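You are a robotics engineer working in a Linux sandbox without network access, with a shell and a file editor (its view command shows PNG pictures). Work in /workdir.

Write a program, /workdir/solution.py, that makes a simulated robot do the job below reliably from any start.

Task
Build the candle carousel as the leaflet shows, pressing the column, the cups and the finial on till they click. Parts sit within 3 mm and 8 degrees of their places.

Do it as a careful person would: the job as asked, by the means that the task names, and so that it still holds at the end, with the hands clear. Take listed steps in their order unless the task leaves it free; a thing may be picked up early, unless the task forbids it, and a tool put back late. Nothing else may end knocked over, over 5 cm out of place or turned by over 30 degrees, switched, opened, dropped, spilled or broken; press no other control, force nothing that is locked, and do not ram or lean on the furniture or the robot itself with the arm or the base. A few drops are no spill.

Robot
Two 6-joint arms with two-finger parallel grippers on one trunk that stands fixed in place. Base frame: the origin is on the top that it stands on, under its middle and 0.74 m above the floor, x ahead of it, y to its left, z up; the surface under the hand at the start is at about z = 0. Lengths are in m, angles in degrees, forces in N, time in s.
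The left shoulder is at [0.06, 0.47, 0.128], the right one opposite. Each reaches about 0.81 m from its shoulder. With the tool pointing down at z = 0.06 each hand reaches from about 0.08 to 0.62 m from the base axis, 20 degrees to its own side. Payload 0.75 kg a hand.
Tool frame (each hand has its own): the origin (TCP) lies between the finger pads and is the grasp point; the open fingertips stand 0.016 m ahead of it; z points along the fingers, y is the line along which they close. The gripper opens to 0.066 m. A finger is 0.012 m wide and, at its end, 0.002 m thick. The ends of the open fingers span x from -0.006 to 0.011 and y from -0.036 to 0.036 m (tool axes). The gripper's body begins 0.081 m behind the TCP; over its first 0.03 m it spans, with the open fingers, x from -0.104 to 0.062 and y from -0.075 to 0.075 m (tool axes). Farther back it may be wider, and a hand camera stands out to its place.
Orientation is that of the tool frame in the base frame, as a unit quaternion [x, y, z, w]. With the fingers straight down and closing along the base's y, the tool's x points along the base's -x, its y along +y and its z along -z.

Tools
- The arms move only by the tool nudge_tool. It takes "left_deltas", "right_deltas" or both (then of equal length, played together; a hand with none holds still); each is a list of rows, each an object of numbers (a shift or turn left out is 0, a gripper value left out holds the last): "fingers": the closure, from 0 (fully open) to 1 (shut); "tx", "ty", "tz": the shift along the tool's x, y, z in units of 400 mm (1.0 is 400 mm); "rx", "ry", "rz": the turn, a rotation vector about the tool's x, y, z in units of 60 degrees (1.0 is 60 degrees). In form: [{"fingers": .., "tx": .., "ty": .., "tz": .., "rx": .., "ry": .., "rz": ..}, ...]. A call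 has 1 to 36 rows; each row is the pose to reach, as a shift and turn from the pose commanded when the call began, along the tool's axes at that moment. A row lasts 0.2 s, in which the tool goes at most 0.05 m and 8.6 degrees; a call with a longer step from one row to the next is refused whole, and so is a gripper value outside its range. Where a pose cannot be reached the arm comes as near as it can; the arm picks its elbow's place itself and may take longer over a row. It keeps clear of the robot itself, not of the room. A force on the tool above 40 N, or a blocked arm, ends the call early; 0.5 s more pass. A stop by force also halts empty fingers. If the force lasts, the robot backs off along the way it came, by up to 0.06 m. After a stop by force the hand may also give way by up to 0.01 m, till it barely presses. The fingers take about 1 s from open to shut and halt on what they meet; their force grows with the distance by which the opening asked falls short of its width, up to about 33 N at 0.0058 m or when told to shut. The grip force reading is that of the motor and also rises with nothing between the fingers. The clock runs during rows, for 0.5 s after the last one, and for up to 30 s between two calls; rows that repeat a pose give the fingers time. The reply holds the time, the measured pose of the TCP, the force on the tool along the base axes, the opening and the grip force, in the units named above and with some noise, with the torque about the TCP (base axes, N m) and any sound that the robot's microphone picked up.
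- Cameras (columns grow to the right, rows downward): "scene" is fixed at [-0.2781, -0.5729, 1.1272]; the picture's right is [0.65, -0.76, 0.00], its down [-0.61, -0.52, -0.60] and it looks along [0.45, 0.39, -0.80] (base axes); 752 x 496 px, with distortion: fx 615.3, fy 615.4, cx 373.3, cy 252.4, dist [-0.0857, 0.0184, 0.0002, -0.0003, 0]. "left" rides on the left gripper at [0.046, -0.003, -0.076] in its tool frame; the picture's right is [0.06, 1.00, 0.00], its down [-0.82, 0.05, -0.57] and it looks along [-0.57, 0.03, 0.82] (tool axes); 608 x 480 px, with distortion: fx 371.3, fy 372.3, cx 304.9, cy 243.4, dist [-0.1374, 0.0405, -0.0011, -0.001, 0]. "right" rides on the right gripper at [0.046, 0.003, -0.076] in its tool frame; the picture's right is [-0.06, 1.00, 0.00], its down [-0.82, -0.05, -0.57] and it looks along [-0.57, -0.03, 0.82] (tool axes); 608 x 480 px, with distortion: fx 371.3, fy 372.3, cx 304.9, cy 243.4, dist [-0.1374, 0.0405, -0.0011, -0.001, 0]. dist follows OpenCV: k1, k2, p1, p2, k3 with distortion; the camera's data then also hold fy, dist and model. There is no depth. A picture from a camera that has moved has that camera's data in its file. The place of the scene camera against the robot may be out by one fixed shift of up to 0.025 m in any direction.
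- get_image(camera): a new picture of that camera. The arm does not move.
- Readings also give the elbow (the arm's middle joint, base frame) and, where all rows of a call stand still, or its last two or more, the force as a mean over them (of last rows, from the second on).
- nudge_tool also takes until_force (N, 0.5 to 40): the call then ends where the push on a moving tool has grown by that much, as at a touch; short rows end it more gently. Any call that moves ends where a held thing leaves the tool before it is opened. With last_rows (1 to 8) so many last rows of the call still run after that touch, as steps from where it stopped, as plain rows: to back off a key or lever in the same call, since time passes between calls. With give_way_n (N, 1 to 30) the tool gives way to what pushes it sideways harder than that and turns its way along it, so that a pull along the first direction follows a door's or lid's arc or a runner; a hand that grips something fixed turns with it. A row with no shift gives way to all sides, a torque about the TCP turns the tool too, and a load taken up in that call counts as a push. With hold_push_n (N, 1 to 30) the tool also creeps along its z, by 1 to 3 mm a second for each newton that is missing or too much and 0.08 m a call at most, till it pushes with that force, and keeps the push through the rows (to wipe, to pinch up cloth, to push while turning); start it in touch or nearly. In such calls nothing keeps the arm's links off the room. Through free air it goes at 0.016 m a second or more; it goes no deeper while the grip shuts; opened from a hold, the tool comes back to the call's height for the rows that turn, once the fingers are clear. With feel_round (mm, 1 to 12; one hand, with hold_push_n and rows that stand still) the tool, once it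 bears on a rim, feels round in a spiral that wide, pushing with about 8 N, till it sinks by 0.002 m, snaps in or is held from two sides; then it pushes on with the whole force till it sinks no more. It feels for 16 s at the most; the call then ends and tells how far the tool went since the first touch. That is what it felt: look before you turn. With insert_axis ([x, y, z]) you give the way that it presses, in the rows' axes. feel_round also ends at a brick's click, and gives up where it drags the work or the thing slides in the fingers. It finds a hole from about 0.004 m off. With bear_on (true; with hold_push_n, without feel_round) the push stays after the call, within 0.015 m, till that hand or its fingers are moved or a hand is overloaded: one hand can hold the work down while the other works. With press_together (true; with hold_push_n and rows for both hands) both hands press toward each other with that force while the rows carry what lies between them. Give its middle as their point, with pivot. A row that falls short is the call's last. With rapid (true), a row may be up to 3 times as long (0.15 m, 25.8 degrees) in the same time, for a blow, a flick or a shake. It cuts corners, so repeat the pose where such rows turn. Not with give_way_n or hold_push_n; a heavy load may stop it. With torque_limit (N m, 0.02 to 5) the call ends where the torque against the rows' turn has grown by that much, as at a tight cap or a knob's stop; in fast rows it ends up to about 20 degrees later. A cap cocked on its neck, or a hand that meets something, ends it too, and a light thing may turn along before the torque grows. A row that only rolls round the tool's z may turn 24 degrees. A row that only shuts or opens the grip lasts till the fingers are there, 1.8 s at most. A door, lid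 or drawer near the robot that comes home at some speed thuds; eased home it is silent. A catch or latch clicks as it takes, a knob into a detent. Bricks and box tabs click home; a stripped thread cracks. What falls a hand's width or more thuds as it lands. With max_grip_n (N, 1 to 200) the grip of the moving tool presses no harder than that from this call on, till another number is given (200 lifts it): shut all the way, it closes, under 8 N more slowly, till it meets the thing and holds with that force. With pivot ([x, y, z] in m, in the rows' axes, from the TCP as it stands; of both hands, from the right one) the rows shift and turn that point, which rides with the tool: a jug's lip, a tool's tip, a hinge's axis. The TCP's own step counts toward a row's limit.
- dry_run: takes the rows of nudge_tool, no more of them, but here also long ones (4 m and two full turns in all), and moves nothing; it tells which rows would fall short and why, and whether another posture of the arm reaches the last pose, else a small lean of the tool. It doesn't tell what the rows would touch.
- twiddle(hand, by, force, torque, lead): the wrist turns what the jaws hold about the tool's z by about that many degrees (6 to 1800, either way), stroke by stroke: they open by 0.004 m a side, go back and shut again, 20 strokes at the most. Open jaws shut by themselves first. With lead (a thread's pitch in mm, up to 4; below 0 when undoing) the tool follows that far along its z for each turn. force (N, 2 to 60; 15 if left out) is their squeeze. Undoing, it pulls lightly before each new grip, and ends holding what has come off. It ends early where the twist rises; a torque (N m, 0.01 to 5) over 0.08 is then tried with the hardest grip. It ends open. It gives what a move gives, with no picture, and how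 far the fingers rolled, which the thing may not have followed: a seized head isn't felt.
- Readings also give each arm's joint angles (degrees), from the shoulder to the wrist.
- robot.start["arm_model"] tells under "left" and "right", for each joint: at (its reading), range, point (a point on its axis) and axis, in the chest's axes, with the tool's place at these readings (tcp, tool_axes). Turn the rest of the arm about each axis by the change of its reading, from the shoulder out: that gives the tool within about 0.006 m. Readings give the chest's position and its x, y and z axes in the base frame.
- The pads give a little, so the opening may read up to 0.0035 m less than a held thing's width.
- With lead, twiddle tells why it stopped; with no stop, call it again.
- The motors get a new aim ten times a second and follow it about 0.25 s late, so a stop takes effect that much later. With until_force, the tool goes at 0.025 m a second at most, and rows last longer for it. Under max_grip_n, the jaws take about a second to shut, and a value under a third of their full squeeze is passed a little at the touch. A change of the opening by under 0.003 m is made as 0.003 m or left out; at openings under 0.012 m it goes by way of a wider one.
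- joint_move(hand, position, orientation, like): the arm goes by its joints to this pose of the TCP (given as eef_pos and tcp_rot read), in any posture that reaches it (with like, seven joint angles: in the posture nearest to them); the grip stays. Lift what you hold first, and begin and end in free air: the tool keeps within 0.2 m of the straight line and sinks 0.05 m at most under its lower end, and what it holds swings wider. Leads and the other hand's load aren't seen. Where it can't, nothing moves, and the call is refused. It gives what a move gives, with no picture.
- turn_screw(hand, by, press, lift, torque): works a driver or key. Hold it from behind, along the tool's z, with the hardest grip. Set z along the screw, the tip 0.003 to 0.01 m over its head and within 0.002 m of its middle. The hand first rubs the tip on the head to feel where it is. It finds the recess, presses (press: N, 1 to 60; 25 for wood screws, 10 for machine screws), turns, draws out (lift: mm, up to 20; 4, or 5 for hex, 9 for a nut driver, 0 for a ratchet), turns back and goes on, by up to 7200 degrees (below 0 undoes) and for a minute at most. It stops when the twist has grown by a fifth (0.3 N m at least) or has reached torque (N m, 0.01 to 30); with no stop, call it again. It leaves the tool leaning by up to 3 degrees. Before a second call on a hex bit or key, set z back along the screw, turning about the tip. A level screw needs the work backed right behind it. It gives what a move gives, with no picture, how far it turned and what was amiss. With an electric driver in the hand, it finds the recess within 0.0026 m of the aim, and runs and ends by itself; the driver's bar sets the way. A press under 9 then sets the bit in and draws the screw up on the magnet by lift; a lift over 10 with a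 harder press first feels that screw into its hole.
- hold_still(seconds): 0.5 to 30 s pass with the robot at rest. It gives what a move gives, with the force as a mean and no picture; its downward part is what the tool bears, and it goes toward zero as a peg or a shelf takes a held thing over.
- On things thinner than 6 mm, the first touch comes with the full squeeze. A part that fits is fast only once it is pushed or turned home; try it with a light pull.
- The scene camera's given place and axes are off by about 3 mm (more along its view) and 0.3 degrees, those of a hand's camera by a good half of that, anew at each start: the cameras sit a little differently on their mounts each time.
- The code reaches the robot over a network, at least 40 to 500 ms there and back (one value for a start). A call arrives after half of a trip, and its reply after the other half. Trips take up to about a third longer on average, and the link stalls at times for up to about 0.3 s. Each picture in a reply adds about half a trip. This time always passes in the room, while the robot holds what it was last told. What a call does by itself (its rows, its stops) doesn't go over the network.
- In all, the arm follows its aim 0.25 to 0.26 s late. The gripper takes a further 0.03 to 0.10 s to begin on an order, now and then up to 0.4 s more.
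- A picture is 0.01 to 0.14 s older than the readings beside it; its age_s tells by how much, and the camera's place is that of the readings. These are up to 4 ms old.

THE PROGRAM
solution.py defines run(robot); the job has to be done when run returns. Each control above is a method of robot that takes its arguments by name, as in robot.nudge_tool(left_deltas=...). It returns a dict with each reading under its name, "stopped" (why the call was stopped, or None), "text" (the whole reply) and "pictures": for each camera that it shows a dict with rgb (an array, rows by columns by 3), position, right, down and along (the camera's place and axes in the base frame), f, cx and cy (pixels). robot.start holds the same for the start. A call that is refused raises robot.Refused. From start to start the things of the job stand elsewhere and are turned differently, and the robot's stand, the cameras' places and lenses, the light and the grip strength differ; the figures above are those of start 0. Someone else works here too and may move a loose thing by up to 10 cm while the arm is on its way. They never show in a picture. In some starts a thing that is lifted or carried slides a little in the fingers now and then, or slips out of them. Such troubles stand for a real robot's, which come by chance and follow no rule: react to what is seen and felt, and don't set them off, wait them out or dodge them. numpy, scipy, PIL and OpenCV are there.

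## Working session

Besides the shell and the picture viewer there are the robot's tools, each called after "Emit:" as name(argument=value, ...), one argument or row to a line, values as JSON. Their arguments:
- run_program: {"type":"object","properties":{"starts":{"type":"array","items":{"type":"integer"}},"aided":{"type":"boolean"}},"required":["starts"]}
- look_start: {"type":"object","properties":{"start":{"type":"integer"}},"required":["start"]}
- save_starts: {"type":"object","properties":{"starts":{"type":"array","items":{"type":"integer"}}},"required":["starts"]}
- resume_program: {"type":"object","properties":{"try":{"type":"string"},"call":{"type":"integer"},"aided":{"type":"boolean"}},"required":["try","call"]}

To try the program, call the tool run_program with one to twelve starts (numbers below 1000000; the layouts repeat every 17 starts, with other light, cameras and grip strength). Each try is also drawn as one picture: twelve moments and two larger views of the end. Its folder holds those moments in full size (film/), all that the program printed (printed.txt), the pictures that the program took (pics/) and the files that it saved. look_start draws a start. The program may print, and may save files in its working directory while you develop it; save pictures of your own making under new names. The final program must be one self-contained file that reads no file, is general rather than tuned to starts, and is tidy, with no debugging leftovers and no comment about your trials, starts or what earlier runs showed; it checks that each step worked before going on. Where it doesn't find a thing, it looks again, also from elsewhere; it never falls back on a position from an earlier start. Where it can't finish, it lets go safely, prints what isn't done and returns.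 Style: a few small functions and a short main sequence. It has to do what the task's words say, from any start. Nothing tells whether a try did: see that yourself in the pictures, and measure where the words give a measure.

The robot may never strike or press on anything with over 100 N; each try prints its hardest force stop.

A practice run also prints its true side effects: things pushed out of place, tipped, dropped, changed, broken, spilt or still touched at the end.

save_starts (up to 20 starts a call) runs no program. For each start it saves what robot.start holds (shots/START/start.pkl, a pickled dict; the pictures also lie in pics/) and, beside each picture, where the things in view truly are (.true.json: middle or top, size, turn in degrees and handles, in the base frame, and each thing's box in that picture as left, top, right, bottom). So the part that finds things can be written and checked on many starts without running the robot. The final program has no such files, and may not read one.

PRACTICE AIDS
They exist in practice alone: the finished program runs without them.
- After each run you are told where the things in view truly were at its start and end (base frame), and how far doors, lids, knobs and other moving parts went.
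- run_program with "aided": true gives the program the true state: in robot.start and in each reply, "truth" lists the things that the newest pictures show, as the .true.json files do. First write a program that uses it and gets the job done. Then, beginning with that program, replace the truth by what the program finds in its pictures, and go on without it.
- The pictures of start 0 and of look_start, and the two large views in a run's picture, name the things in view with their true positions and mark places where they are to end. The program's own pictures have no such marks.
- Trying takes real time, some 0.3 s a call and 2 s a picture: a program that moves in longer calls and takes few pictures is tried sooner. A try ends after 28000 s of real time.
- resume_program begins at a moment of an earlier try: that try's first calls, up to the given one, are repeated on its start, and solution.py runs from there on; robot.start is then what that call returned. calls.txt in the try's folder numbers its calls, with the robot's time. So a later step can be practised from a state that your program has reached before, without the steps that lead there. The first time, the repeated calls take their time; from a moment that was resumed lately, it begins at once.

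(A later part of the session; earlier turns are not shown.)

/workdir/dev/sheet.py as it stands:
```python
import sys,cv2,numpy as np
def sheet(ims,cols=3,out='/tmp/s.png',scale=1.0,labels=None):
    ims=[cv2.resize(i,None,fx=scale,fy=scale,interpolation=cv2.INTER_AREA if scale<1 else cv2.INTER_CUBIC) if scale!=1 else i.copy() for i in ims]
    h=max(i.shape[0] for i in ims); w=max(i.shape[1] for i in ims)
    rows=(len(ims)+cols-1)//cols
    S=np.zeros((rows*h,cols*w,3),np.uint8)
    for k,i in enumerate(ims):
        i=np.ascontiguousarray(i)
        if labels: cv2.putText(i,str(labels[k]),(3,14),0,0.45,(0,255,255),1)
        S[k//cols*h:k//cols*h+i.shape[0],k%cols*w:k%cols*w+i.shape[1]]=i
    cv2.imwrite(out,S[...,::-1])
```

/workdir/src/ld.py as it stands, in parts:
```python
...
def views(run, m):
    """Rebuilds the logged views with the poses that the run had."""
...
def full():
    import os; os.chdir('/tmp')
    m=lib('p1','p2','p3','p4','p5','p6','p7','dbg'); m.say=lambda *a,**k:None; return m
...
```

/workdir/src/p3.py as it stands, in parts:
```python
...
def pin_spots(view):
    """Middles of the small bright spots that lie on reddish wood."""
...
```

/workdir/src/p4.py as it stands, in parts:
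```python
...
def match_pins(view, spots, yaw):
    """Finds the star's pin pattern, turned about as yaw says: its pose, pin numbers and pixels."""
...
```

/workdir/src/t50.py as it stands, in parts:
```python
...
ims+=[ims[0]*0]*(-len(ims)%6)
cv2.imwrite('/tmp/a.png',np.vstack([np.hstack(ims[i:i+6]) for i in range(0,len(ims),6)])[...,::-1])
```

Emit:
run_program(
  starts=[426,428,429,431,433,434,436,438,440],
)

```text
start 426: the program ran to its end; ended at 1611 s after 788 calls; force stops 0; side effects: none; picture: runs/031_start426/film.png
truly, at the start (base frame, m): star base middle [0.337, 0.008, 0.03], turned -90.0 degrees; carousel candle middle [0.303, 0.371, 0.059], turned -90.0 degrees; carousel candle middle [0.303, 0.327, 0.059], turned -90.0 degrees; carousel candle middle [0.303, 0.283, 0.059], turned -90.0 degrees; carousel candle middle [0.303, 0.239, 0.059], turned -90.0 degrees; carousel candle middle [0.303, 0.195, 0.059], turned -90.0 degrees; fan hub middle [0.468, -0.127, 0.033], turned -90.0 degrees; fan vane middle [0.443, 0.37, 0.041], turned 0.0 degrees; fan vane middle [0.443, 0.308, 0.041], turned 0.0 degrees; fan vane middle [0.443, 0.246, 0.041], turned 0.0 degrees; fan vane middle [0.443, -0.23, 0.041], turned 0.0 degrees; fan vane middle [0.443, -0.292, 0.041], turned 0.0 degrees; fan vane middle [0.443, -0.354, 0.041], turned 0.0 degrees; centre column middle [0.43, 0.163, 0.027], turned -169.0 degrees; candle cup middle [0.176, -0.21, 0.015], turned 82.0 degrees; candle cup middle [0.34, -0.145, 0.027], turned -49.0 degrees
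truly, at the end (base frame, m): star base middle [0.337, 0.008, 0.03], turned -90.0 degrees; carousel candle middle [0.303, 0.371, 0.059], turned -90.0 degrees; carousel candle middle [0.303, 0.327, 0.059], turned -90.0 degrees; carousel candle middle [0.303, 0.283, 0.059], turned -90.0 degrees; carousel candle middle [0.303, 0.239, 0.059], turned -90.0 degrees; carousel candle middle [0.303, 0.195, 0.059], turned -90.0 degrees; fan hub middle [0.468, -0.127, 0.033], turned -90.0 degrees; fan vane middle [0.443, 0.37, 0.041], turned 0.0 degrees; fan vane middle [0.443, 0.308, 0.041], turned 0.0 degrees; fan vane middle [0.443, 0.246, 0.041], turned 0.0 degrees; fan vane middle [0.443, -0.23, 0.041], turned 0.0 degrees; fan vane middle [0.443, -0.292, 0.041], turned 0.0 degrees; fan vane middle [0.443, -0.354, 0.041], turned 0.0 degrees; centre column middle [0.328, 0.008, 0.124], turned 85.0 degrees; candle cup middle [0.354, -0.072, 0.049], turned -23.0 degrees; candle cup middle [0.354, 0.088, 0.049], turned 99.0 degrees
GIVEN UP
Not fitted: cup, candle, candle, candle, candle, candle, hub, vane, vane, vane, vane, vane, vane, finial

start 428: the program ran to its end; ended at 1800 s after 925 calls; force stops 0; side effects: none; picture: runs/031_start428/film.png
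truly, at the start (base frame, m): star base middle [0.287, -0.092, 0.03], turned -90.0 degrees; carousel candle middle [0.253, 0.271, 0.059], turned -90.0 degrees; carousel candle middle [0.253, 0.227, 0.059], turned -90.0 degrees; carousel candle middle [0.253, 0.183, 0.059], turned -90.0 degrees; carousel candle middle [0.253, 0.139, 0.059], turned -90.0 degrees; carousel candle middle [0.253, 0.095, 0.059], turned -90.0 degrees; fan hub middle [0.418, -0.227, 0.033], turned -90.0 degrees; fan vane middle [0.393, 0.27, 0.041], turned 0.0 degrees; fan vane middle [0.393, 0.208, 0.041], turned 0.0 degrees; fan vane middle [0.393, 0.146, 0.041], turned 0.0 degrees; fan vane middle [0.393, -0.33, 0.041], turned 0.0 degrees; fan vane middle [0.393, -0.392, 0.041], turned 0.0 degrees; fan vane middle [0.393, -0.454, 0.041], turned 0.0 degrees; centre column middle [0.372, 0.051, 0.027], turned -28.0 degrees; candle cup middle [0.28, -0.279, 0.027], turned 92.0 degrees; candle cup middle [0.199, -0.336, 0.027], turned 92.0 degrees
truly, at the end (base frame, m): star base middle [0.287, -0.092, 0.03], turned -90.0 degrees; carousel candle middle [0.253, 0.271, 0.059], turned -90.0 degrees; carousel candle middle [0.253, 0.227, 0.059], turned -90.0 degrees; carousel candle middle [0.253, 0.183, 0.059], turned -90.0 degrees; carousel candle middle [0.253, 0.139, 0.059], turned -90.0 degrees; carousel candle middle [0.253, 0.095, 0.059], turned -90.0 degrees; fan hub middle [0.418, -0.227, 0.033], turned -90.0 degrees; fan vane middle [0.393, 0.27, 0.041], turned 0.0 degrees; fan vane middle [0.393, 0.208, 0.041], turned 0.0 degrees; fan vane middle [0.393, 0.146, 0.041], turned 0.0 degrees; fan vane middle [0.393, -0.33, 0.041], turned 0.0 degrees; fan vane middle [0.393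, -0.392, 0.041], turned 0.0 degrees; fan vane middle [0.393, -0.454, 0.041], turned 0.0 degrees; centre column middle [0.278, -0.092, 0.124], turned -138.0 degrees; candle cup middle [0.304, -0.012, 0.049], turned -95.0 degrees; candle cup middle [0.246, -0.172, 0.028], turned -51.0 degrees
GIVEN UP
Not fitted: cup, candle, candle, candle, candle, candle, hub, vane, vane, vane, vane, vane, vane, finial

start 429: the program ran to its end; ended at 2154 s after 1110 calls; force stops 0; side effects: none; picture: runs/031_start429/film.png
truly, at the start (base frame, m): star base middle [0.337, 0.008, 0.03], turned -90.0 degrees; carousel candle middle [0.303, 0.371, 0.059], turned -90.0 degrees; carousel candle middle [0.303, 0.327, 0.059], turned -90.0 degrees; carousel candle middle [0.303, 0.283, 0.059], turned -90.0 degrees; carousel candle middle [0.303, 0.239, 0.059], turned -90.0 degrees; carousel candle middle [0.303, 0.195, 0.059], turned -90.0 degrees; fan hub middle [0.468, -0.127, 0.033], turned -90.0 degrees; fan vane middle [0.443, 0.37, 0.041], turned 0.0 degrees; fan vane middle [0.443, 0.308, 0.041], turned 0.0 degrees; fan vane middle [0.443, 0.246, 0.041], turned 0.0 degrees; fan vane middle [0.443, -0.23, 0.041], turned 0.0 degrees; fan vane middle [0.443, -0.292, 0.041], turned 0.0 degrees; fan vane middle [0.443, -0.354, 0.041], turned 0.0 degrees; centre column middle [0.477, 0.173, 0.027], turned -120.0 degrees; candle cup middle [0.183, -0.247, 0.015], turned 64.0 degrees; candle cup middle [0.381, -0.163, 0.027], turned 5.0 degrees
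truly, at the end (base frame, m): star base middle [0.337, 0.008, 0.03], turned -90.0 degrees; carousel candle middle [0.26, -0.042, 0.086], turned 35.0 degrees; carousel candle middle [0.3, 0.016, 0.041], turned 172.0 degrees; carousel candle middle [0.413, 0.006, 0.086], turned 3.0 degrees; carousel candle middle [0.26, 0.058, 0.086], turned 104.0 degrees; carousel candle middle [0.354, -0.072, 0.086], turned -143.0 degrees; fan hub middle [0.468, -0.127, 0.033], turned -90.0 degrees; fan vane middle [0.443, 0.37, 0.041], turned 0.0 degrees; fan vane middle [0.443, 0.308, 0.041], turned 0.0 degrees; fan vane middle [0.443, 0.246, 0.041], turned 0.0 degrees; fan vane middle [0.443, -0.23, 0.041], turned 0.0 degrees; fan vane middle [0.443, -0.292, 0.041], turned 0.0 degrees; fan vane middle [0.443, -0.354, 0.041], turned 0.0 degrees; centre column middle [0.328, 0.008, 0.124], turned -169.0 degrees; candle cup middle [0.26, -0.042, 0.049], turned -129.0 degrees; candle cup middle [0.354, -0.072, 0.049], turned -75.0 degrees
GIVEN UP
Not fitted: candle, hub, vane, vane, vane, vane, vane, vane, finial

start 431: the program ran to its end; ended at 2206 s after 1177 calls; force stops 0; side effects: none; picture: runs/031_start431/film.png
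truly, at the start (base frame, m): star base middle [0.337, 0.108, 0.03], turned -90.0 degrees; carousel candle middle [0.303, 0.471, 0.059], turned -90.0 degrees; carousel candle middle [0.303, 0.427, 0.059], turned -90.0 degrees; carousel candle middle [0.303, 0.383, 0.059], turned -90.0 degrees; carousel candle middle [0.303, 0.339, 0.059], turned -90.0 degrees; carousel candle middle [0.303, 0.295, 0.059], turned -90.0 degrees; fan hub middle [0.468, -0.027, 0.033], turned -90.0 degrees; fan vane middle [0.443, 0.47, 0.041], turned 0.0 degrees; fan vane middle [0.443, 0.408, 0.041], turned 0.0 degrees; fan vane middle [0.443, 0.346, 0.041], turned 0.0 degrees; fan vane middle [0.443, -0.13, 0.041], turned 0.0 degrees; fan vane middle [0.443, -0.192, 0.041], turned 0.0 degrees; fan vane middle [0.443, -0.254, 0.041], turned 0.0 degrees; centre column middle [0.494, 0.269, 0.027], turned 82.0 degrees; candle cup middle [0.187, -0.179, 0.018], turned 22.0 degrees; candle cup middle [0.323, -0.115, 0.027], turned -90.0 degrees
truly, at the end (base frame, m): star base middle [0.337, 0.108, 0.03], turned -90.0 degrees; carousel candle middle [0.334, 0.361, 0.041], turned -81.0 degrees; carousel candle middle [0.354, 0.187, 0.086], turned -156.0 degrees; carousel candle middle [0.354, 0.03, 0.087], turned 23.0 degrees; carousel candle middle [0.26, 0.158, 0.086], turned 137.0 degrees; carousel candle middle [0.26, 0.059, 0.086], turned -65.0 degrees; fan hub middle [0.468, -0.027, 0.033], turned -90.0 degrees; fan vane middle [0.443, 0.47, 0.041], turned 0.0 degrees; fan vane middle [0.443, 0.408, 0.041], turned 0.0 degrees; fan vane middle [0.443, 0.346, 0.041], turned 0.0 degrees; fan vane middle [0.443, -0.13, 0.041], turned 0.0 degrees; fan vane middle [0.443, -0.192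, 0.041], turned 0.0 degrees; fan vane middle [0.443, -0.254, 0.041], turned 0.0 degrees; centre column middle [0.328, 0.108, 0.124], turned 44.0 degrees; candle cup middle [0.26, 0.059, 0.049], turned -75.0 degrees; candle cup middle [0.412, 0.109, 0.049], turned 36.0 degrees
GIVEN UP
Not fitted: candle, hub, vane, vane, vane, vane, vane, vane, finial

start 433: the program ran to its end; ended at 969 s after 647 calls; force stops 0; side effects: none; picture: runs/031_start433/film.png
truly, at the start (base frame, m): star base middle [0.337, 0.008, 0.03], turned -90.0 degrees; carousel candle middle [0.303, 0.371, 0.059], turned -90.0 degrees; carousel candle middle [0.303, 0.327, 0.059], turned -90.0 degrees; carousel candle middle [0.303, 0.283, 0.059], turned -90.0 degrees; carousel candle middle [0.303, 0.239, 0.059], turned -90.0 degrees; carousel candle middle [0.303, 0.195, 0.059], turned -90.0 degrees; fan hub middle [0.468, -0.127, 0.033], turned -90.0 degrees; fan vane middle [0.443, 0.37, 0.041], turned 0.0 degrees; fan vane middle [0.443, 0.308, 0.041], turned 0.0 degrees; fan vane middle [0.443, 0.246, 0.041], turned 0.0 degrees; fan vane middle [0.443, -0.23, 0.041], turned 0.0 degrees; fan vane middle [0.443, -0.292, 0.041], turned 0.0 degrees; fan vane middle [0.443, -0.354, 0.041], turned 0.0 degrees; centre column middle [0.424, 0.183, 0.027], turned 164.0 degrees; candle cup middle [0.24, -0.261, 0.027], turned 166.0 degrees; candle cup middle [0.37, -0.148, 0.027], turned 65.0 degrees
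truly, at the end (base frame, m): star base middle [0.337, 0.008, 0.03], turned -89.0 degrees; carousel candle middle [0.303, 0.371, 0.059], turned -90.0 degrees; carousel candle middle [0.303, 0.327, 0.059], turned -90.0 degrees; carousel candle middle [0.303, 0.283, 0.059], turned -90.0 degrees; carousel candle middle [0.303, 0.239, 0.059], turned -90.0 degrees; carousel candle middle [0.303, 0.195, 0.059], turned -90.0 degrees; fan hub middle [0.468, -0.127, 0.033], turned -90.0 degrees; fan vane middle [0.443, 0.37, 0.041], turned 0.0 degrees; fan vane middle [0.443, 0.308, 0.041], turned 0.0 degrees; fan vane middle [0.443, 0.246, 0.041], turned 0.0 degrees; fan vane middle [0.443, -0.23, 0.041], turned 0.0 degrees; fan vane middle [0.443, -0.292, 0.041], turned 0.0 degrees; fan vane middle [0.443, -0.354, 0.041], turned 0.0 degrees; centre column middle [0.328, 0.008, 0.124], turned 41.0 degrees; candle cup middle [0.24, -0.261, 0.027], turned 166.0 degrees; candle cup middle [0.366, -0.161, 0.027], turned -69.0 degrees
GIVEN UP
Not fitted: cup, cup, cup, cup, candle, candle, candle, candle, candle, hub, vane, vane, vane, vane, vane, vane, finial

start 434: the program ran to its end; ended at 2915 s after 1562 calls; force stops 0; side effects: none; picture: runs/031_start434/film.png
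truly, at the start (base frame, m): star base middle [0.337, 0.008, 0.03], turned -90.0 degrees; carousel candle middle [0.303, 0.371, 0.059], turned -90.0 degrees; carousel candle middle [0.303, 0.327, 0.059], turned -90.0 degrees; carousel candle middle [0.303, 0.283, 0.059], turned -90.0 degrees; carousel candle middle [0.303, 0.239, 0.059], turned -90.0 degrees; carousel candle middle [0.303, 0.195, 0.059], turned -90.0 degrees; fan hub middle [0.468, -0.127, 0.033], turned -90.0 degrees; fan vane middle [0.443, 0.37, 0.041], turned 0.0 degrees; fan vane middle [0.443, 0.308, 0.04], turned 0.0 degrees; fan vane middle [0.443, 0.246, 0.041], turned 0.0 degrees; fan vane middle [0.443, -0.23, 0.041], turned 0.0 degrees; fan vane middle [0.443, -0.292, 0.041], turned 0.0 degrees; fan vane middle [0.443, -0.354, 0.041], turned 0.0 degrees; centre column middle [0.392, 0.185, 0.026], turned 61.0 degrees; candle cup middle [0.188, -0.258, 0.015], turned -130.0 degrees; candle cup middle [0.323, -0.215, 0.027], turned -90.0 degrees
truly, at the end (base frame, m): star base middle [0.337, 0.003, 0.03], turned -87.0 degrees; carousel candle middle [0.264, -0.05, 0.086], turned 51.0 degrees; carousel candle middle [0.412, 0.008, 0.086], turned 44.0 degrees; carousel candle middle [0.349, 0.085, 0.087], turned 158.0 degrees; carousel candle middle [0.257, 0.05, 0.086], turned -40.0 degrees; carousel candle middle [0.359, -0.075, 0.086], turned -156.0 degrees; fan hub middle [0.504, -0.054, 0.028], turned -72.0 degrees; fan vane middle [0.443, 0.371, 0.041], turned 0.0 degrees; fan vane middle [0.443, 0.309, 0.041], turned 0.0 degrees; fan vane middle [0.443, 0.247, 0.041], turned 0.0 degrees; fan vane middle [0.444, -0.229, 0.041], turned 0.0 degrees; fan vane middle [0.444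, -0.291, 0.041], turned 0.0 degrees; fan vane middle [0.444, -0.353, 0.041], turned 0.0 degrees; centre column middle [0.328, 0.003, 0.124], turned 63.0 degrees; candle cup middle [0.263, -0.05, 0.049], turned -49.0 degrees; candle cup middle [0.359, -0.075, 0.049], turned 71.0 degrees
GIVEN UP
Not fitted: hub, vane, vane, vane, vane, vane, vane, finial

start 436: the program ran to its end; ended at 1727 s after 1064 calls; force stops 0; side effects: none; picture: runs/031_start436/film.png
truly, at the start (base frame, m): star base middle [0.337, 0.008, 0.03], turned -90.0 degrees; carousel candle middle [0.303, 0.371, 0.059], turned -90.0 degrees; carousel candle middle [0.303, 0.327, 0.059], turned -90.0 degrees; carousel candle middle [0.303, 0.283, 0.059], turned -90.0 degrees; carousel candle middle [0.303, 0.239, 0.059], turned -90.0 degrees; carousel candle middle [0.303, 0.195, 0.059], turned -90.0 degrees; fan hub middle [0.468, -0.127, 0.033], turned -90.0 degrees; fan vane middle [0.443, 0.37, 0.041], turned 0.0 degrees; fan vane middle [0.443, 0.308, 0.04], turned 0.0 degrees; fan vane middle [0.443, 0.246, 0.041], turned 0.0 degrees; fan vane middle [0.443, -0.23, 0.041], turned 0.0 degrees; fan vane middle [0.443, -0.292, 0.041], turned 0.0 degrees; fan vane middle [0.443, -0.354, 0.041], turned 0.0 degrees; centre column middle [0.4, 0.18, 0.026], turned 70.0 degrees; candle cup middle [0.294, -0.141, 0.027], turned 18.0 degrees; candle cup middle [0.323, -0.215, 0.027], turned -90.0 degrees
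truly, at the end (base frame, m): star base middle [0.337, 0.008, 0.03], turned -90.0 degrees; carousel candle middle [0.353, 0.089, 0.086], turned 15.0 degrees; carousel candle middle [0.259, -0.04, 0.086], turned -69.0 degrees; carousel candle middle [0.26, 0.058, 0.086], turned 92.0 degrees; carousel candle middle [0.411, 0.01, 0.086], turned -17.0 degrees; carousel candle middle [0.356, -0.072, 0.087], turned -47.0 degrees; fan hub middle [0.328, 0.008, 0.207], turned 30.0 degrees; fan vane middle [0.443, 0.37, 0.041], turned 0.0 degrees; fan vane middle [0.443, 0.308, 0.041], turned 0.0 degrees; fan vane middle [0.443, 0.246, 0.041], turned 0.0 degrees; fan vane middle [0.443, -0.23, 0.041], turned 0.0 degrees; fan vane middle [0.443, -0.292, 0.041], turned 0.0 degrees; fan vane middle [0.443, -0.354, 0.041], turned 0.0 degrees; centre column middle [0.328, 0.008, 0.124], turned 54.0 degrees; candle cup middle [0.26, 0.058, 0.049], turned 56.0 degrees; candle cup middle [0.355, -0.072, 0.049], turned -45.0 degrees
built up to the hub
Not fitted: vane, vane, vane, vane, vane, vane, finial

start 438: the program ran to its end; ended at 946 s after 530 calls; force stops 0; side effects: none; picture: runs/031_start438/film.png
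truly, at the start (base frame, m): star base middle [0.337, 0.008, 0.03], turned -90.0 degrees; carousel candle middle [0.303, 0.371, 0.059], turned -90.0 degrees; carousel candle middle [0.303, 0.327, 0.059], turned -90.0 degrees; carousel candle middle [0.303, 0.283, 0.059], turned -90.0 degrees; carousel candle middle [0.303, 0.239, 0.059], turned -90.0 degrees; carousel candle middle [0.303, 0.195, 0.059], turned -90.0 degrees; fan hub middle [0.468, -0.127, 0.033], turned -90.0 degrees; fan vane middle [0.443, 0.37, 0.041], turned 0.0 degrees; fan vane middle [0.443, 0.308, 0.041], turned 0.0 degrees; fan vane middle [0.443, 0.246, 0.041], turned 0.0 degrees; fan vane middle [0.443, -0.23, 0.041], turned 0.0 degrees; fan vane middle [0.443, -0.292, 0.041], turned 0.0 degrees; fan vane middle [0.443, -0.354, 0.041], turned 0.0 degrees; centre column middle [0.494, 0.134, 0.027], turned 80.0 degrees; candle cup middle [0.191, -0.276, 0.015], turned -148.0 degrees; candle cup middle [0.385, -0.141, 0.027], turned 21.0 degrees
truly, at the end (base frame, m): star base middle [0.337, 0.008, 0.03], turned -90.0 degrees; carousel candle middle [0.303, 0.371, 0.059], turned -90.0 degrees; carousel candle middle [0.303, 0.327, 0.059], turned -90.0 degrees; carousel candle middle [0.303, 0.283, 0.059], turned -90.0 degrees; carousel candle middle [0.303, 0.239, 0.059], turned -90.0 degrees; carousel candle middle [0.303, 0.195, 0.059], turned -90.0 degrees; fan hub middle [0.468, -0.127, 0.033], turned -90.0 degrees; fan vane middle [0.443, 0.37, 0.041], turned 0.0 degrees; fan vane middle [0.443, 0.308, 0.041], turned 0.0 degrees; fan vane middle [0.443, 0.246, 0.041], turned 0.0 degrees; fan vane middle [0.443, -0.23, 0.041], turned 0.0 degrees; fan vane middle [0.443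, -0.292, 0.041], turned 0.0 degrees; fan vane middle [0.443, -0.354, 0.041], turned 0.0 degrees; centre column middle [0.494, 0.134, 0.027], turned 80.0 degrees; candle cup middle [0.191, -0.276, 0.015], turned -148.0 degrees; candle cup middle [0.385, -0.141, 0.027], turned 21.0 degrees
GIVEN UP
Not fitted: column, cup, cup, cup, cup, cup, candle, candle, candle, candle, candle, hub, vane, vane, vane, vane, vane, vane, finial

start 440: the program ran to its end; ended at 1678 s after 1008 calls; force stops 0; side effects: none; picture: runs/031_start440/film.png
truly, at the start (base frame, m): star base middle [0.333, 0.053, 0.03], turned -91.0 degrees; carousel candle middle [0.304, 0.416, 0.059], turned -91.0 degrees; carousel candle middle [0.303, 0.372, 0.059], turned -91.0 degrees; carousel candle middle [0.302, 0.328, 0.059], turned -91.0 degrees; carousel candle middle [0.302, 0.284, 0.059], turned -91.0 degrees; carousel candle middle [0.301, 0.24, 0.059], turned -91.0 degrees; fan hub middle [0.462, -0.084, 0.033], turned -91.0 degrees; fan vane middle [0.444, 0.413, 0.041], turned -1.0 degrees; fan vane middle [0.443, 0.351, 0.04], turned -1.0 degrees; fan vane middle [0.442, 0.289, 0.041], turned -1.0 degrees; fan vane middle [0.436, -0.187, 0.041], turned -1.0 degrees; fan vane middle [0.435, -0.249, 0.041], turned -1.0 degrees; fan vane middle [0.434, -0.311, 0.041], turned -1.0 degrees; centre column middle [0.44, 0.209, 0.027], turned -66.0 degrees; candle cup middle [0.237, -0.19, 0.027], turned 90.0 degrees; candle cup middle [0.329, -0.135, 0.027], turned -64.0 degrees
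truly, at the end (base frame, m): star base middle [0.333, 0.052, 0.03], turned -91.0 degrees; carousel candle middle [0.256, 0.004, 0.086], turned -176.0 degrees; carousel candle middle [0.35, 0.132, 0.086], turned -146.0 degrees; carousel candle middle [0.256, 0.103, 0.086], turned 118.0 degrees; carousel candle middle [0.408, 0.053, 0.086], turned 41.0 degrees; carousel candle middle [0.348, -0.027, 0.086], turned -39.0 degrees; fan hub middle [0.323, 0.052, 0.207], turned -92.0 degrees; fan vane middle [0.444, 0.413, 0.041], turned -1.0 degrees; fan vane middle [0.443, 0.351, 0.041], turned -1.0 degrees; fan vane middle [0.442, 0.289, 0.041], turned -1.0 degrees; fan vane middle [0.436, -0.187, 0.041], turned -1.0 degrees; fan vane middle [0.435, -0.249, 0.041], turned -1.0 degrees; fan vane middle [0.434, -0.311, 0.041], turned -1.0 degrees; centre column middle [0.324, 0.053, 0.124], turned -125.0 degrees; candle cup middle [0.348, -0.028, 0.049], turned -80.0 degrees; candle cup middle [0.255, 0.004, 0.049], turned -139.0 degrees
built up to the hub
Not fitted: vane, vane, vane, vane, vane, vane, finial
```

```bash
cd /workdir; for s in 426 428 429 431 433 434 436 438 440; do echo == $s; ./sy 031_start$s 0 9999 '' 'DROP|SETBACK|GIVEN|SHOVE|Trace|Error' | grep -v "SETBACK dropped" | cut -c1-130; done
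```

```text
== 426
119 DROP column [524 179 126] t79@-156 y-101
236 DROP cup [355 85 70] t0.4@-52 y-81
260 SHOVE cup left [352 89 66] t164@-44 y136 tool [396 91 54] t150@-150 y-150 [-55 -1.1 0]
269 SETBACK a cup lay where no hand could take it
314 SETBACK a cup is not where it was
401 DROP cup [354 86 71] t0.5@-37 y-0.3
484 DROP cup [301 -134 144] t8.0@-115 y31
514 SETBACK a finial is not where it was
613 SETBACK a cup is not where it was
701 DROP cup [263 -44 72] t0.2@164 y-151
726 SETBACK no hand can bring a cup to its seat
737 SETBACK no hand can bring a cup to its seat
747 SETBACK no hand can bring a cup to its seat
759 SETBACK no hand can bring a cup to its seat
768 SETBACK no hand can bring a cup to its seat
781 SETBACK no hand can bring a cup to its seat
781 GIVEN UP
== 428
127 DROP column [224 17 98] t69@-15 y-25
220 DROP cup [202 -61 111] t16@101 y54
303 DROP cup [262 -214 82] t7.6@-112 y-135
324 SETBACK a cup lay where no hand could take it
384 SETBACK no hand can bring a cup to its seat
396 SETBACK a cup lay where no hand could take it
685 SETBACK no hand can bring a cup to its seat
695 SETBACK a cup lay where no hand could take it
783 SETBACK no hand can bring a cup to its seat
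794 SETBACK a cup lay where no hand could take it
840 SETBACK a cup lay where no hand could take it
860 SETBACK a cup lay where no hand could take it
875 SETBACK a cup lay where no hand could take it
894 SETBACK a cup lay where no hand could take it
916 SETBACK a cup lay where no hand could take it
916 GIVEN UP
== 429
119 DROP column [379 180 77] t34@-128 y-143
194 DROP cup [404 9.1 75] t0.3@35 y115
280 DROP cup [458 -58 107] t8.1@-66 y79
362 DROP cup [200 -164 67] t3.5@-135 y-119
388 SETBACK a cup is not where it was
501 DROP cup [377 -112 74] t4.1@-162 y-157
570 SETBACK no hand can bring a cup to its seat
582 SHOVE cup right [464 -62 38] t177@-116 y64 tool [497 -70 31] t165@90 y-90 [-62 9.7 0]
596 SETBACK a cup lay where no hand could take it
649 SETBACK a cup is not where it was
770 DROP candle [406 85 118] t10@-98 y-45
900 DROP candle [254 60 90] t0.4@-81 y-60
924 SETBACK a candle lay where no hand could take it
988 SETBACK no hand can bring a candle to its seat
999 SETBACK a candle lay where no hand could take it
1029 SETBACK a candle lay where no hand could take it
1050 SETBACK a candle lay where no hand could take it
1071 SETBACK a candle lay where no hand could take it
1087 SETBACK a candle lay where no hand could take it
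1102 SETBACK a candle lay where no hand could take it
1102 GIVEN UP
== 431
210 DROP cup [265 155 77] t0.1@7 y49
233 SETBACK a cup is not where it was
347 DROP cup [229 93 112] t14@-23 y-11
431 DROP cup [383 30 318] t42@147 y-149
473 SHOVE cup left [103 143 25] t124@157 y-23 tool [103 185 21] t150@-120 y60 [-20 -51 0]
483 SETBACK a cup lay where no hand could take it
592 SETBACK no hand can bring a cup to its seat
603 SETBACK a cup lay where no hand could take it
663 SETBACK a cup lay where no hand could take it
681 SETBACK a cup lay where no hand could take it
725 SETBACK the left hand does not get to its place
797 DROP candle [376 362 101] t3.6@-178 y-122
1025 SETBACK no hand can bring a candle to its seat
1036 SETBACK a candle lay where no hand could take it
1088 SETBACK a candle lay where no hand could take it
1111 SETBACK a candle lay where no hand could take it
1132 SETBACK a candle lay where no hand could take it
1151 SETBACK a candle lay where no hand could take it
1171 SETBACK a candle lay where no hand could take it
1171 GIVEN UP
== 433
194 DROP cup [354 85 72] t0.4@-3 y-145
275 DROP cup [357 87 70] t0.2@-7 y-84
455 SETBACK the cup does not go into its seat
609 SETBACK the cup does not go into its seat
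636 SETBACK a cup is not where it was
638 SETBACK the left arm has no free way
640 SETBACK the left arm has no free way
642 SETBACK the left arm has no free way
642 GIVEN UP
== 434
189 DROP cup [343 -277 66] t25@-37 y-85
269 DROP cup [245 17 124] t6.8@-147 y-91
334 SETBACK a cup is not where it was
508 SETBACK the cup does not go into its seat
602 DROP cup [264 -43 75] t0.4@-93 y54
627 SHOVE cup left [277 -42 64] t149@-180 y0.1 tool [243 -10 52] t150@-30 y-30 [40 -73 0]
640 SETBACK a cup lay where no hand could take it
689 SETBACK a cup is not where it was
740 SETBACK a cup is not where it was
857 DROP cup [271 -31 161] t13@-118 y-104
883 SHOVE cup left [296 -5.7 57] t119@107 y-73 tool [287 37 55] t165@-0 y-0.0 [-12 -98 0]
895 SETBACK a cup lay where no hand could take it
968 DROP candle [348 -32 297] t9.4@-81 y-173
991 SHOVE candle left [387 -38 43] t92@85 y-95 tool [413 -33 52] t150@-120 y-120 [-22 61 0]
1003 SETBACK a candle lay where no hand could take it
1118 DROP candle [280 90 178] t2.4@-133 y177
1282 DROP hub [384 -76 240] t4.0@-170 y-43
1306 SHOVE hub right [504 -80 44] t146@-180 y-0.7 tool [502 -138 29] t165@90 y-90 [-8.3 42 0]
1315 SETBACK a hub lay where no hand could take it
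1333 SHOVE hub right [522 -54 42] t131@-179 y12 tool [522 -116 21] t150@60 y-120 [-27 77 0]
1347 SETBACK the right hand does not get to its place
1358 SETBACK a hub lay where no hand could take it
1459 SHOVE hub right [522 -55 41] t131@179 y4.6 tool [517 -117 20] t150@60 y-120 [-20 79 0]
1480 SETBACK the right hand does not get to its place
1491 SETBACK a hub lay where no hand could take it
1532 SHOVE hub right [522 -55 42] t131@-180 y9.8 tool [522 -116 20] t150@60 y-120 [-27 78 0]
1553 SETBACK the right hand does not get to its place
1553 GIVEN UP
== 436
194 DROP cup [239 -305 58] t72@-81 y-68
256 SETBACK a cup is not where it was
334 SETBACK the left arm fell short: stopped in row 5 (left hand): the held thing left the tool
428 SETBACK a cup is not where it was
488 SETBACK a cup is not where it was
563 DROP cup [389 -131 210] t19@-140 y-79
602 SETBACK the right hand does not get to its place
638 SETBACK the right hand does not get to its place
714 DROP cup [333 -129 112] t14@-29 y95
795 DROP candle [358 -72 88] t0.8@-13 y80
991 DROP hub [316 1.6 291] t8.3@-118 y-0.3
== 438
74 SETBACK the views of the star base do not agree
149 SETBACK the views of the star base do not agree
224 SETBACK the views of the star base do not agree
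298 SETBACK the views of the star base do not agree
374 SETBACK the views of the star base do not agree
449 SETBACK the views of the star base do not agree
523 SETBACK the views of the star base do not agree
523 GIVEN UP
== 440
129 DROP column [401 125 79] t57@124 y-176
282 DROP cup [406 47 73] t0.2@3 y138
350 DROP cup [232 -168 71] t19@132 y150
472 DROP cup [243 25 141] t8.7@-136 y-28
492 SETBACK a cup lay where no hand could take it
554 SETBACK no hand can bring a cup to its seat
564 SHOVE cup left [213 -149 34] t119@50 y-130 tool [253 -122 32] t150@-120 y60 [-66 -24 0]
578 SETBACK a cup lay where no hand could take it
626 SETBACK a cup is not where it was
832 DROP candle [286 146 83] t3.2@126 y83
939 DROP candle [254 1.6 89] t0.8@8 y118
```

```bash
cd /workdir/src; export OMP_NUM_THREADS=1; cat > t52.py <<'E'
"""t52 run: the calibration pictures with their pin spots"""
from ld import *
m=full(); run=sys.argv[1]; V=views(run,m); ims=[]
for k in range(int(sys.argv[2])):
    v=V[k]; S=m.pin_spots(v); mt=m.match_pins(v,S,0); im=v.rgb.copy()
    for s in S: cv2.circle(im,tuple(s.round().astype(int).tolist()),12,(0,255,255),2)
    print(v.n,v.arm.side[0],len(S),mt and len(mt[1]),end=' | ')
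    im=cv2.resize(im[40:400,130:530],(180,162),interpolation=cv2.INTER_AREA); cv2.putText(im,f'{v.n}{v.arm.side[0]}',(3,12),0,.4,(255,255,0)); ims.append(im)
ims+=[ims[0]*0]*(-len(ims)%7)
cv2.imwrite('/tmp/a.png',np.vstack([np.hstack(ims[i:i+7]) for i in range(0,len(ims),7)])[...,::-1])
E
python t52.py 031_start438 26
```

```text
7 l 7 5 | 12 l 4 4 | 14 l 6 6 | 16 l 9 6 | 19 l 10 6 | 21 l 12 4 | 23 l 10 6 | 25 l 8 6 | 27 l 9 5 | 30 l 13 5 | 32 l 6 5 | 34 l 5 5 | 36 l 10 6 | 42 r 5 4 | 44 r 2 None | 46 r 6 5 | 48 r 8 5 | 51 r 1 None | 53 r 4 4 | 55 r 6 6 | 58 r 2 None | 61 r 6 5 | 63 r 5 None | 65 r 5 None | 67 r 4 4 | 72 l 6 5 | 
```

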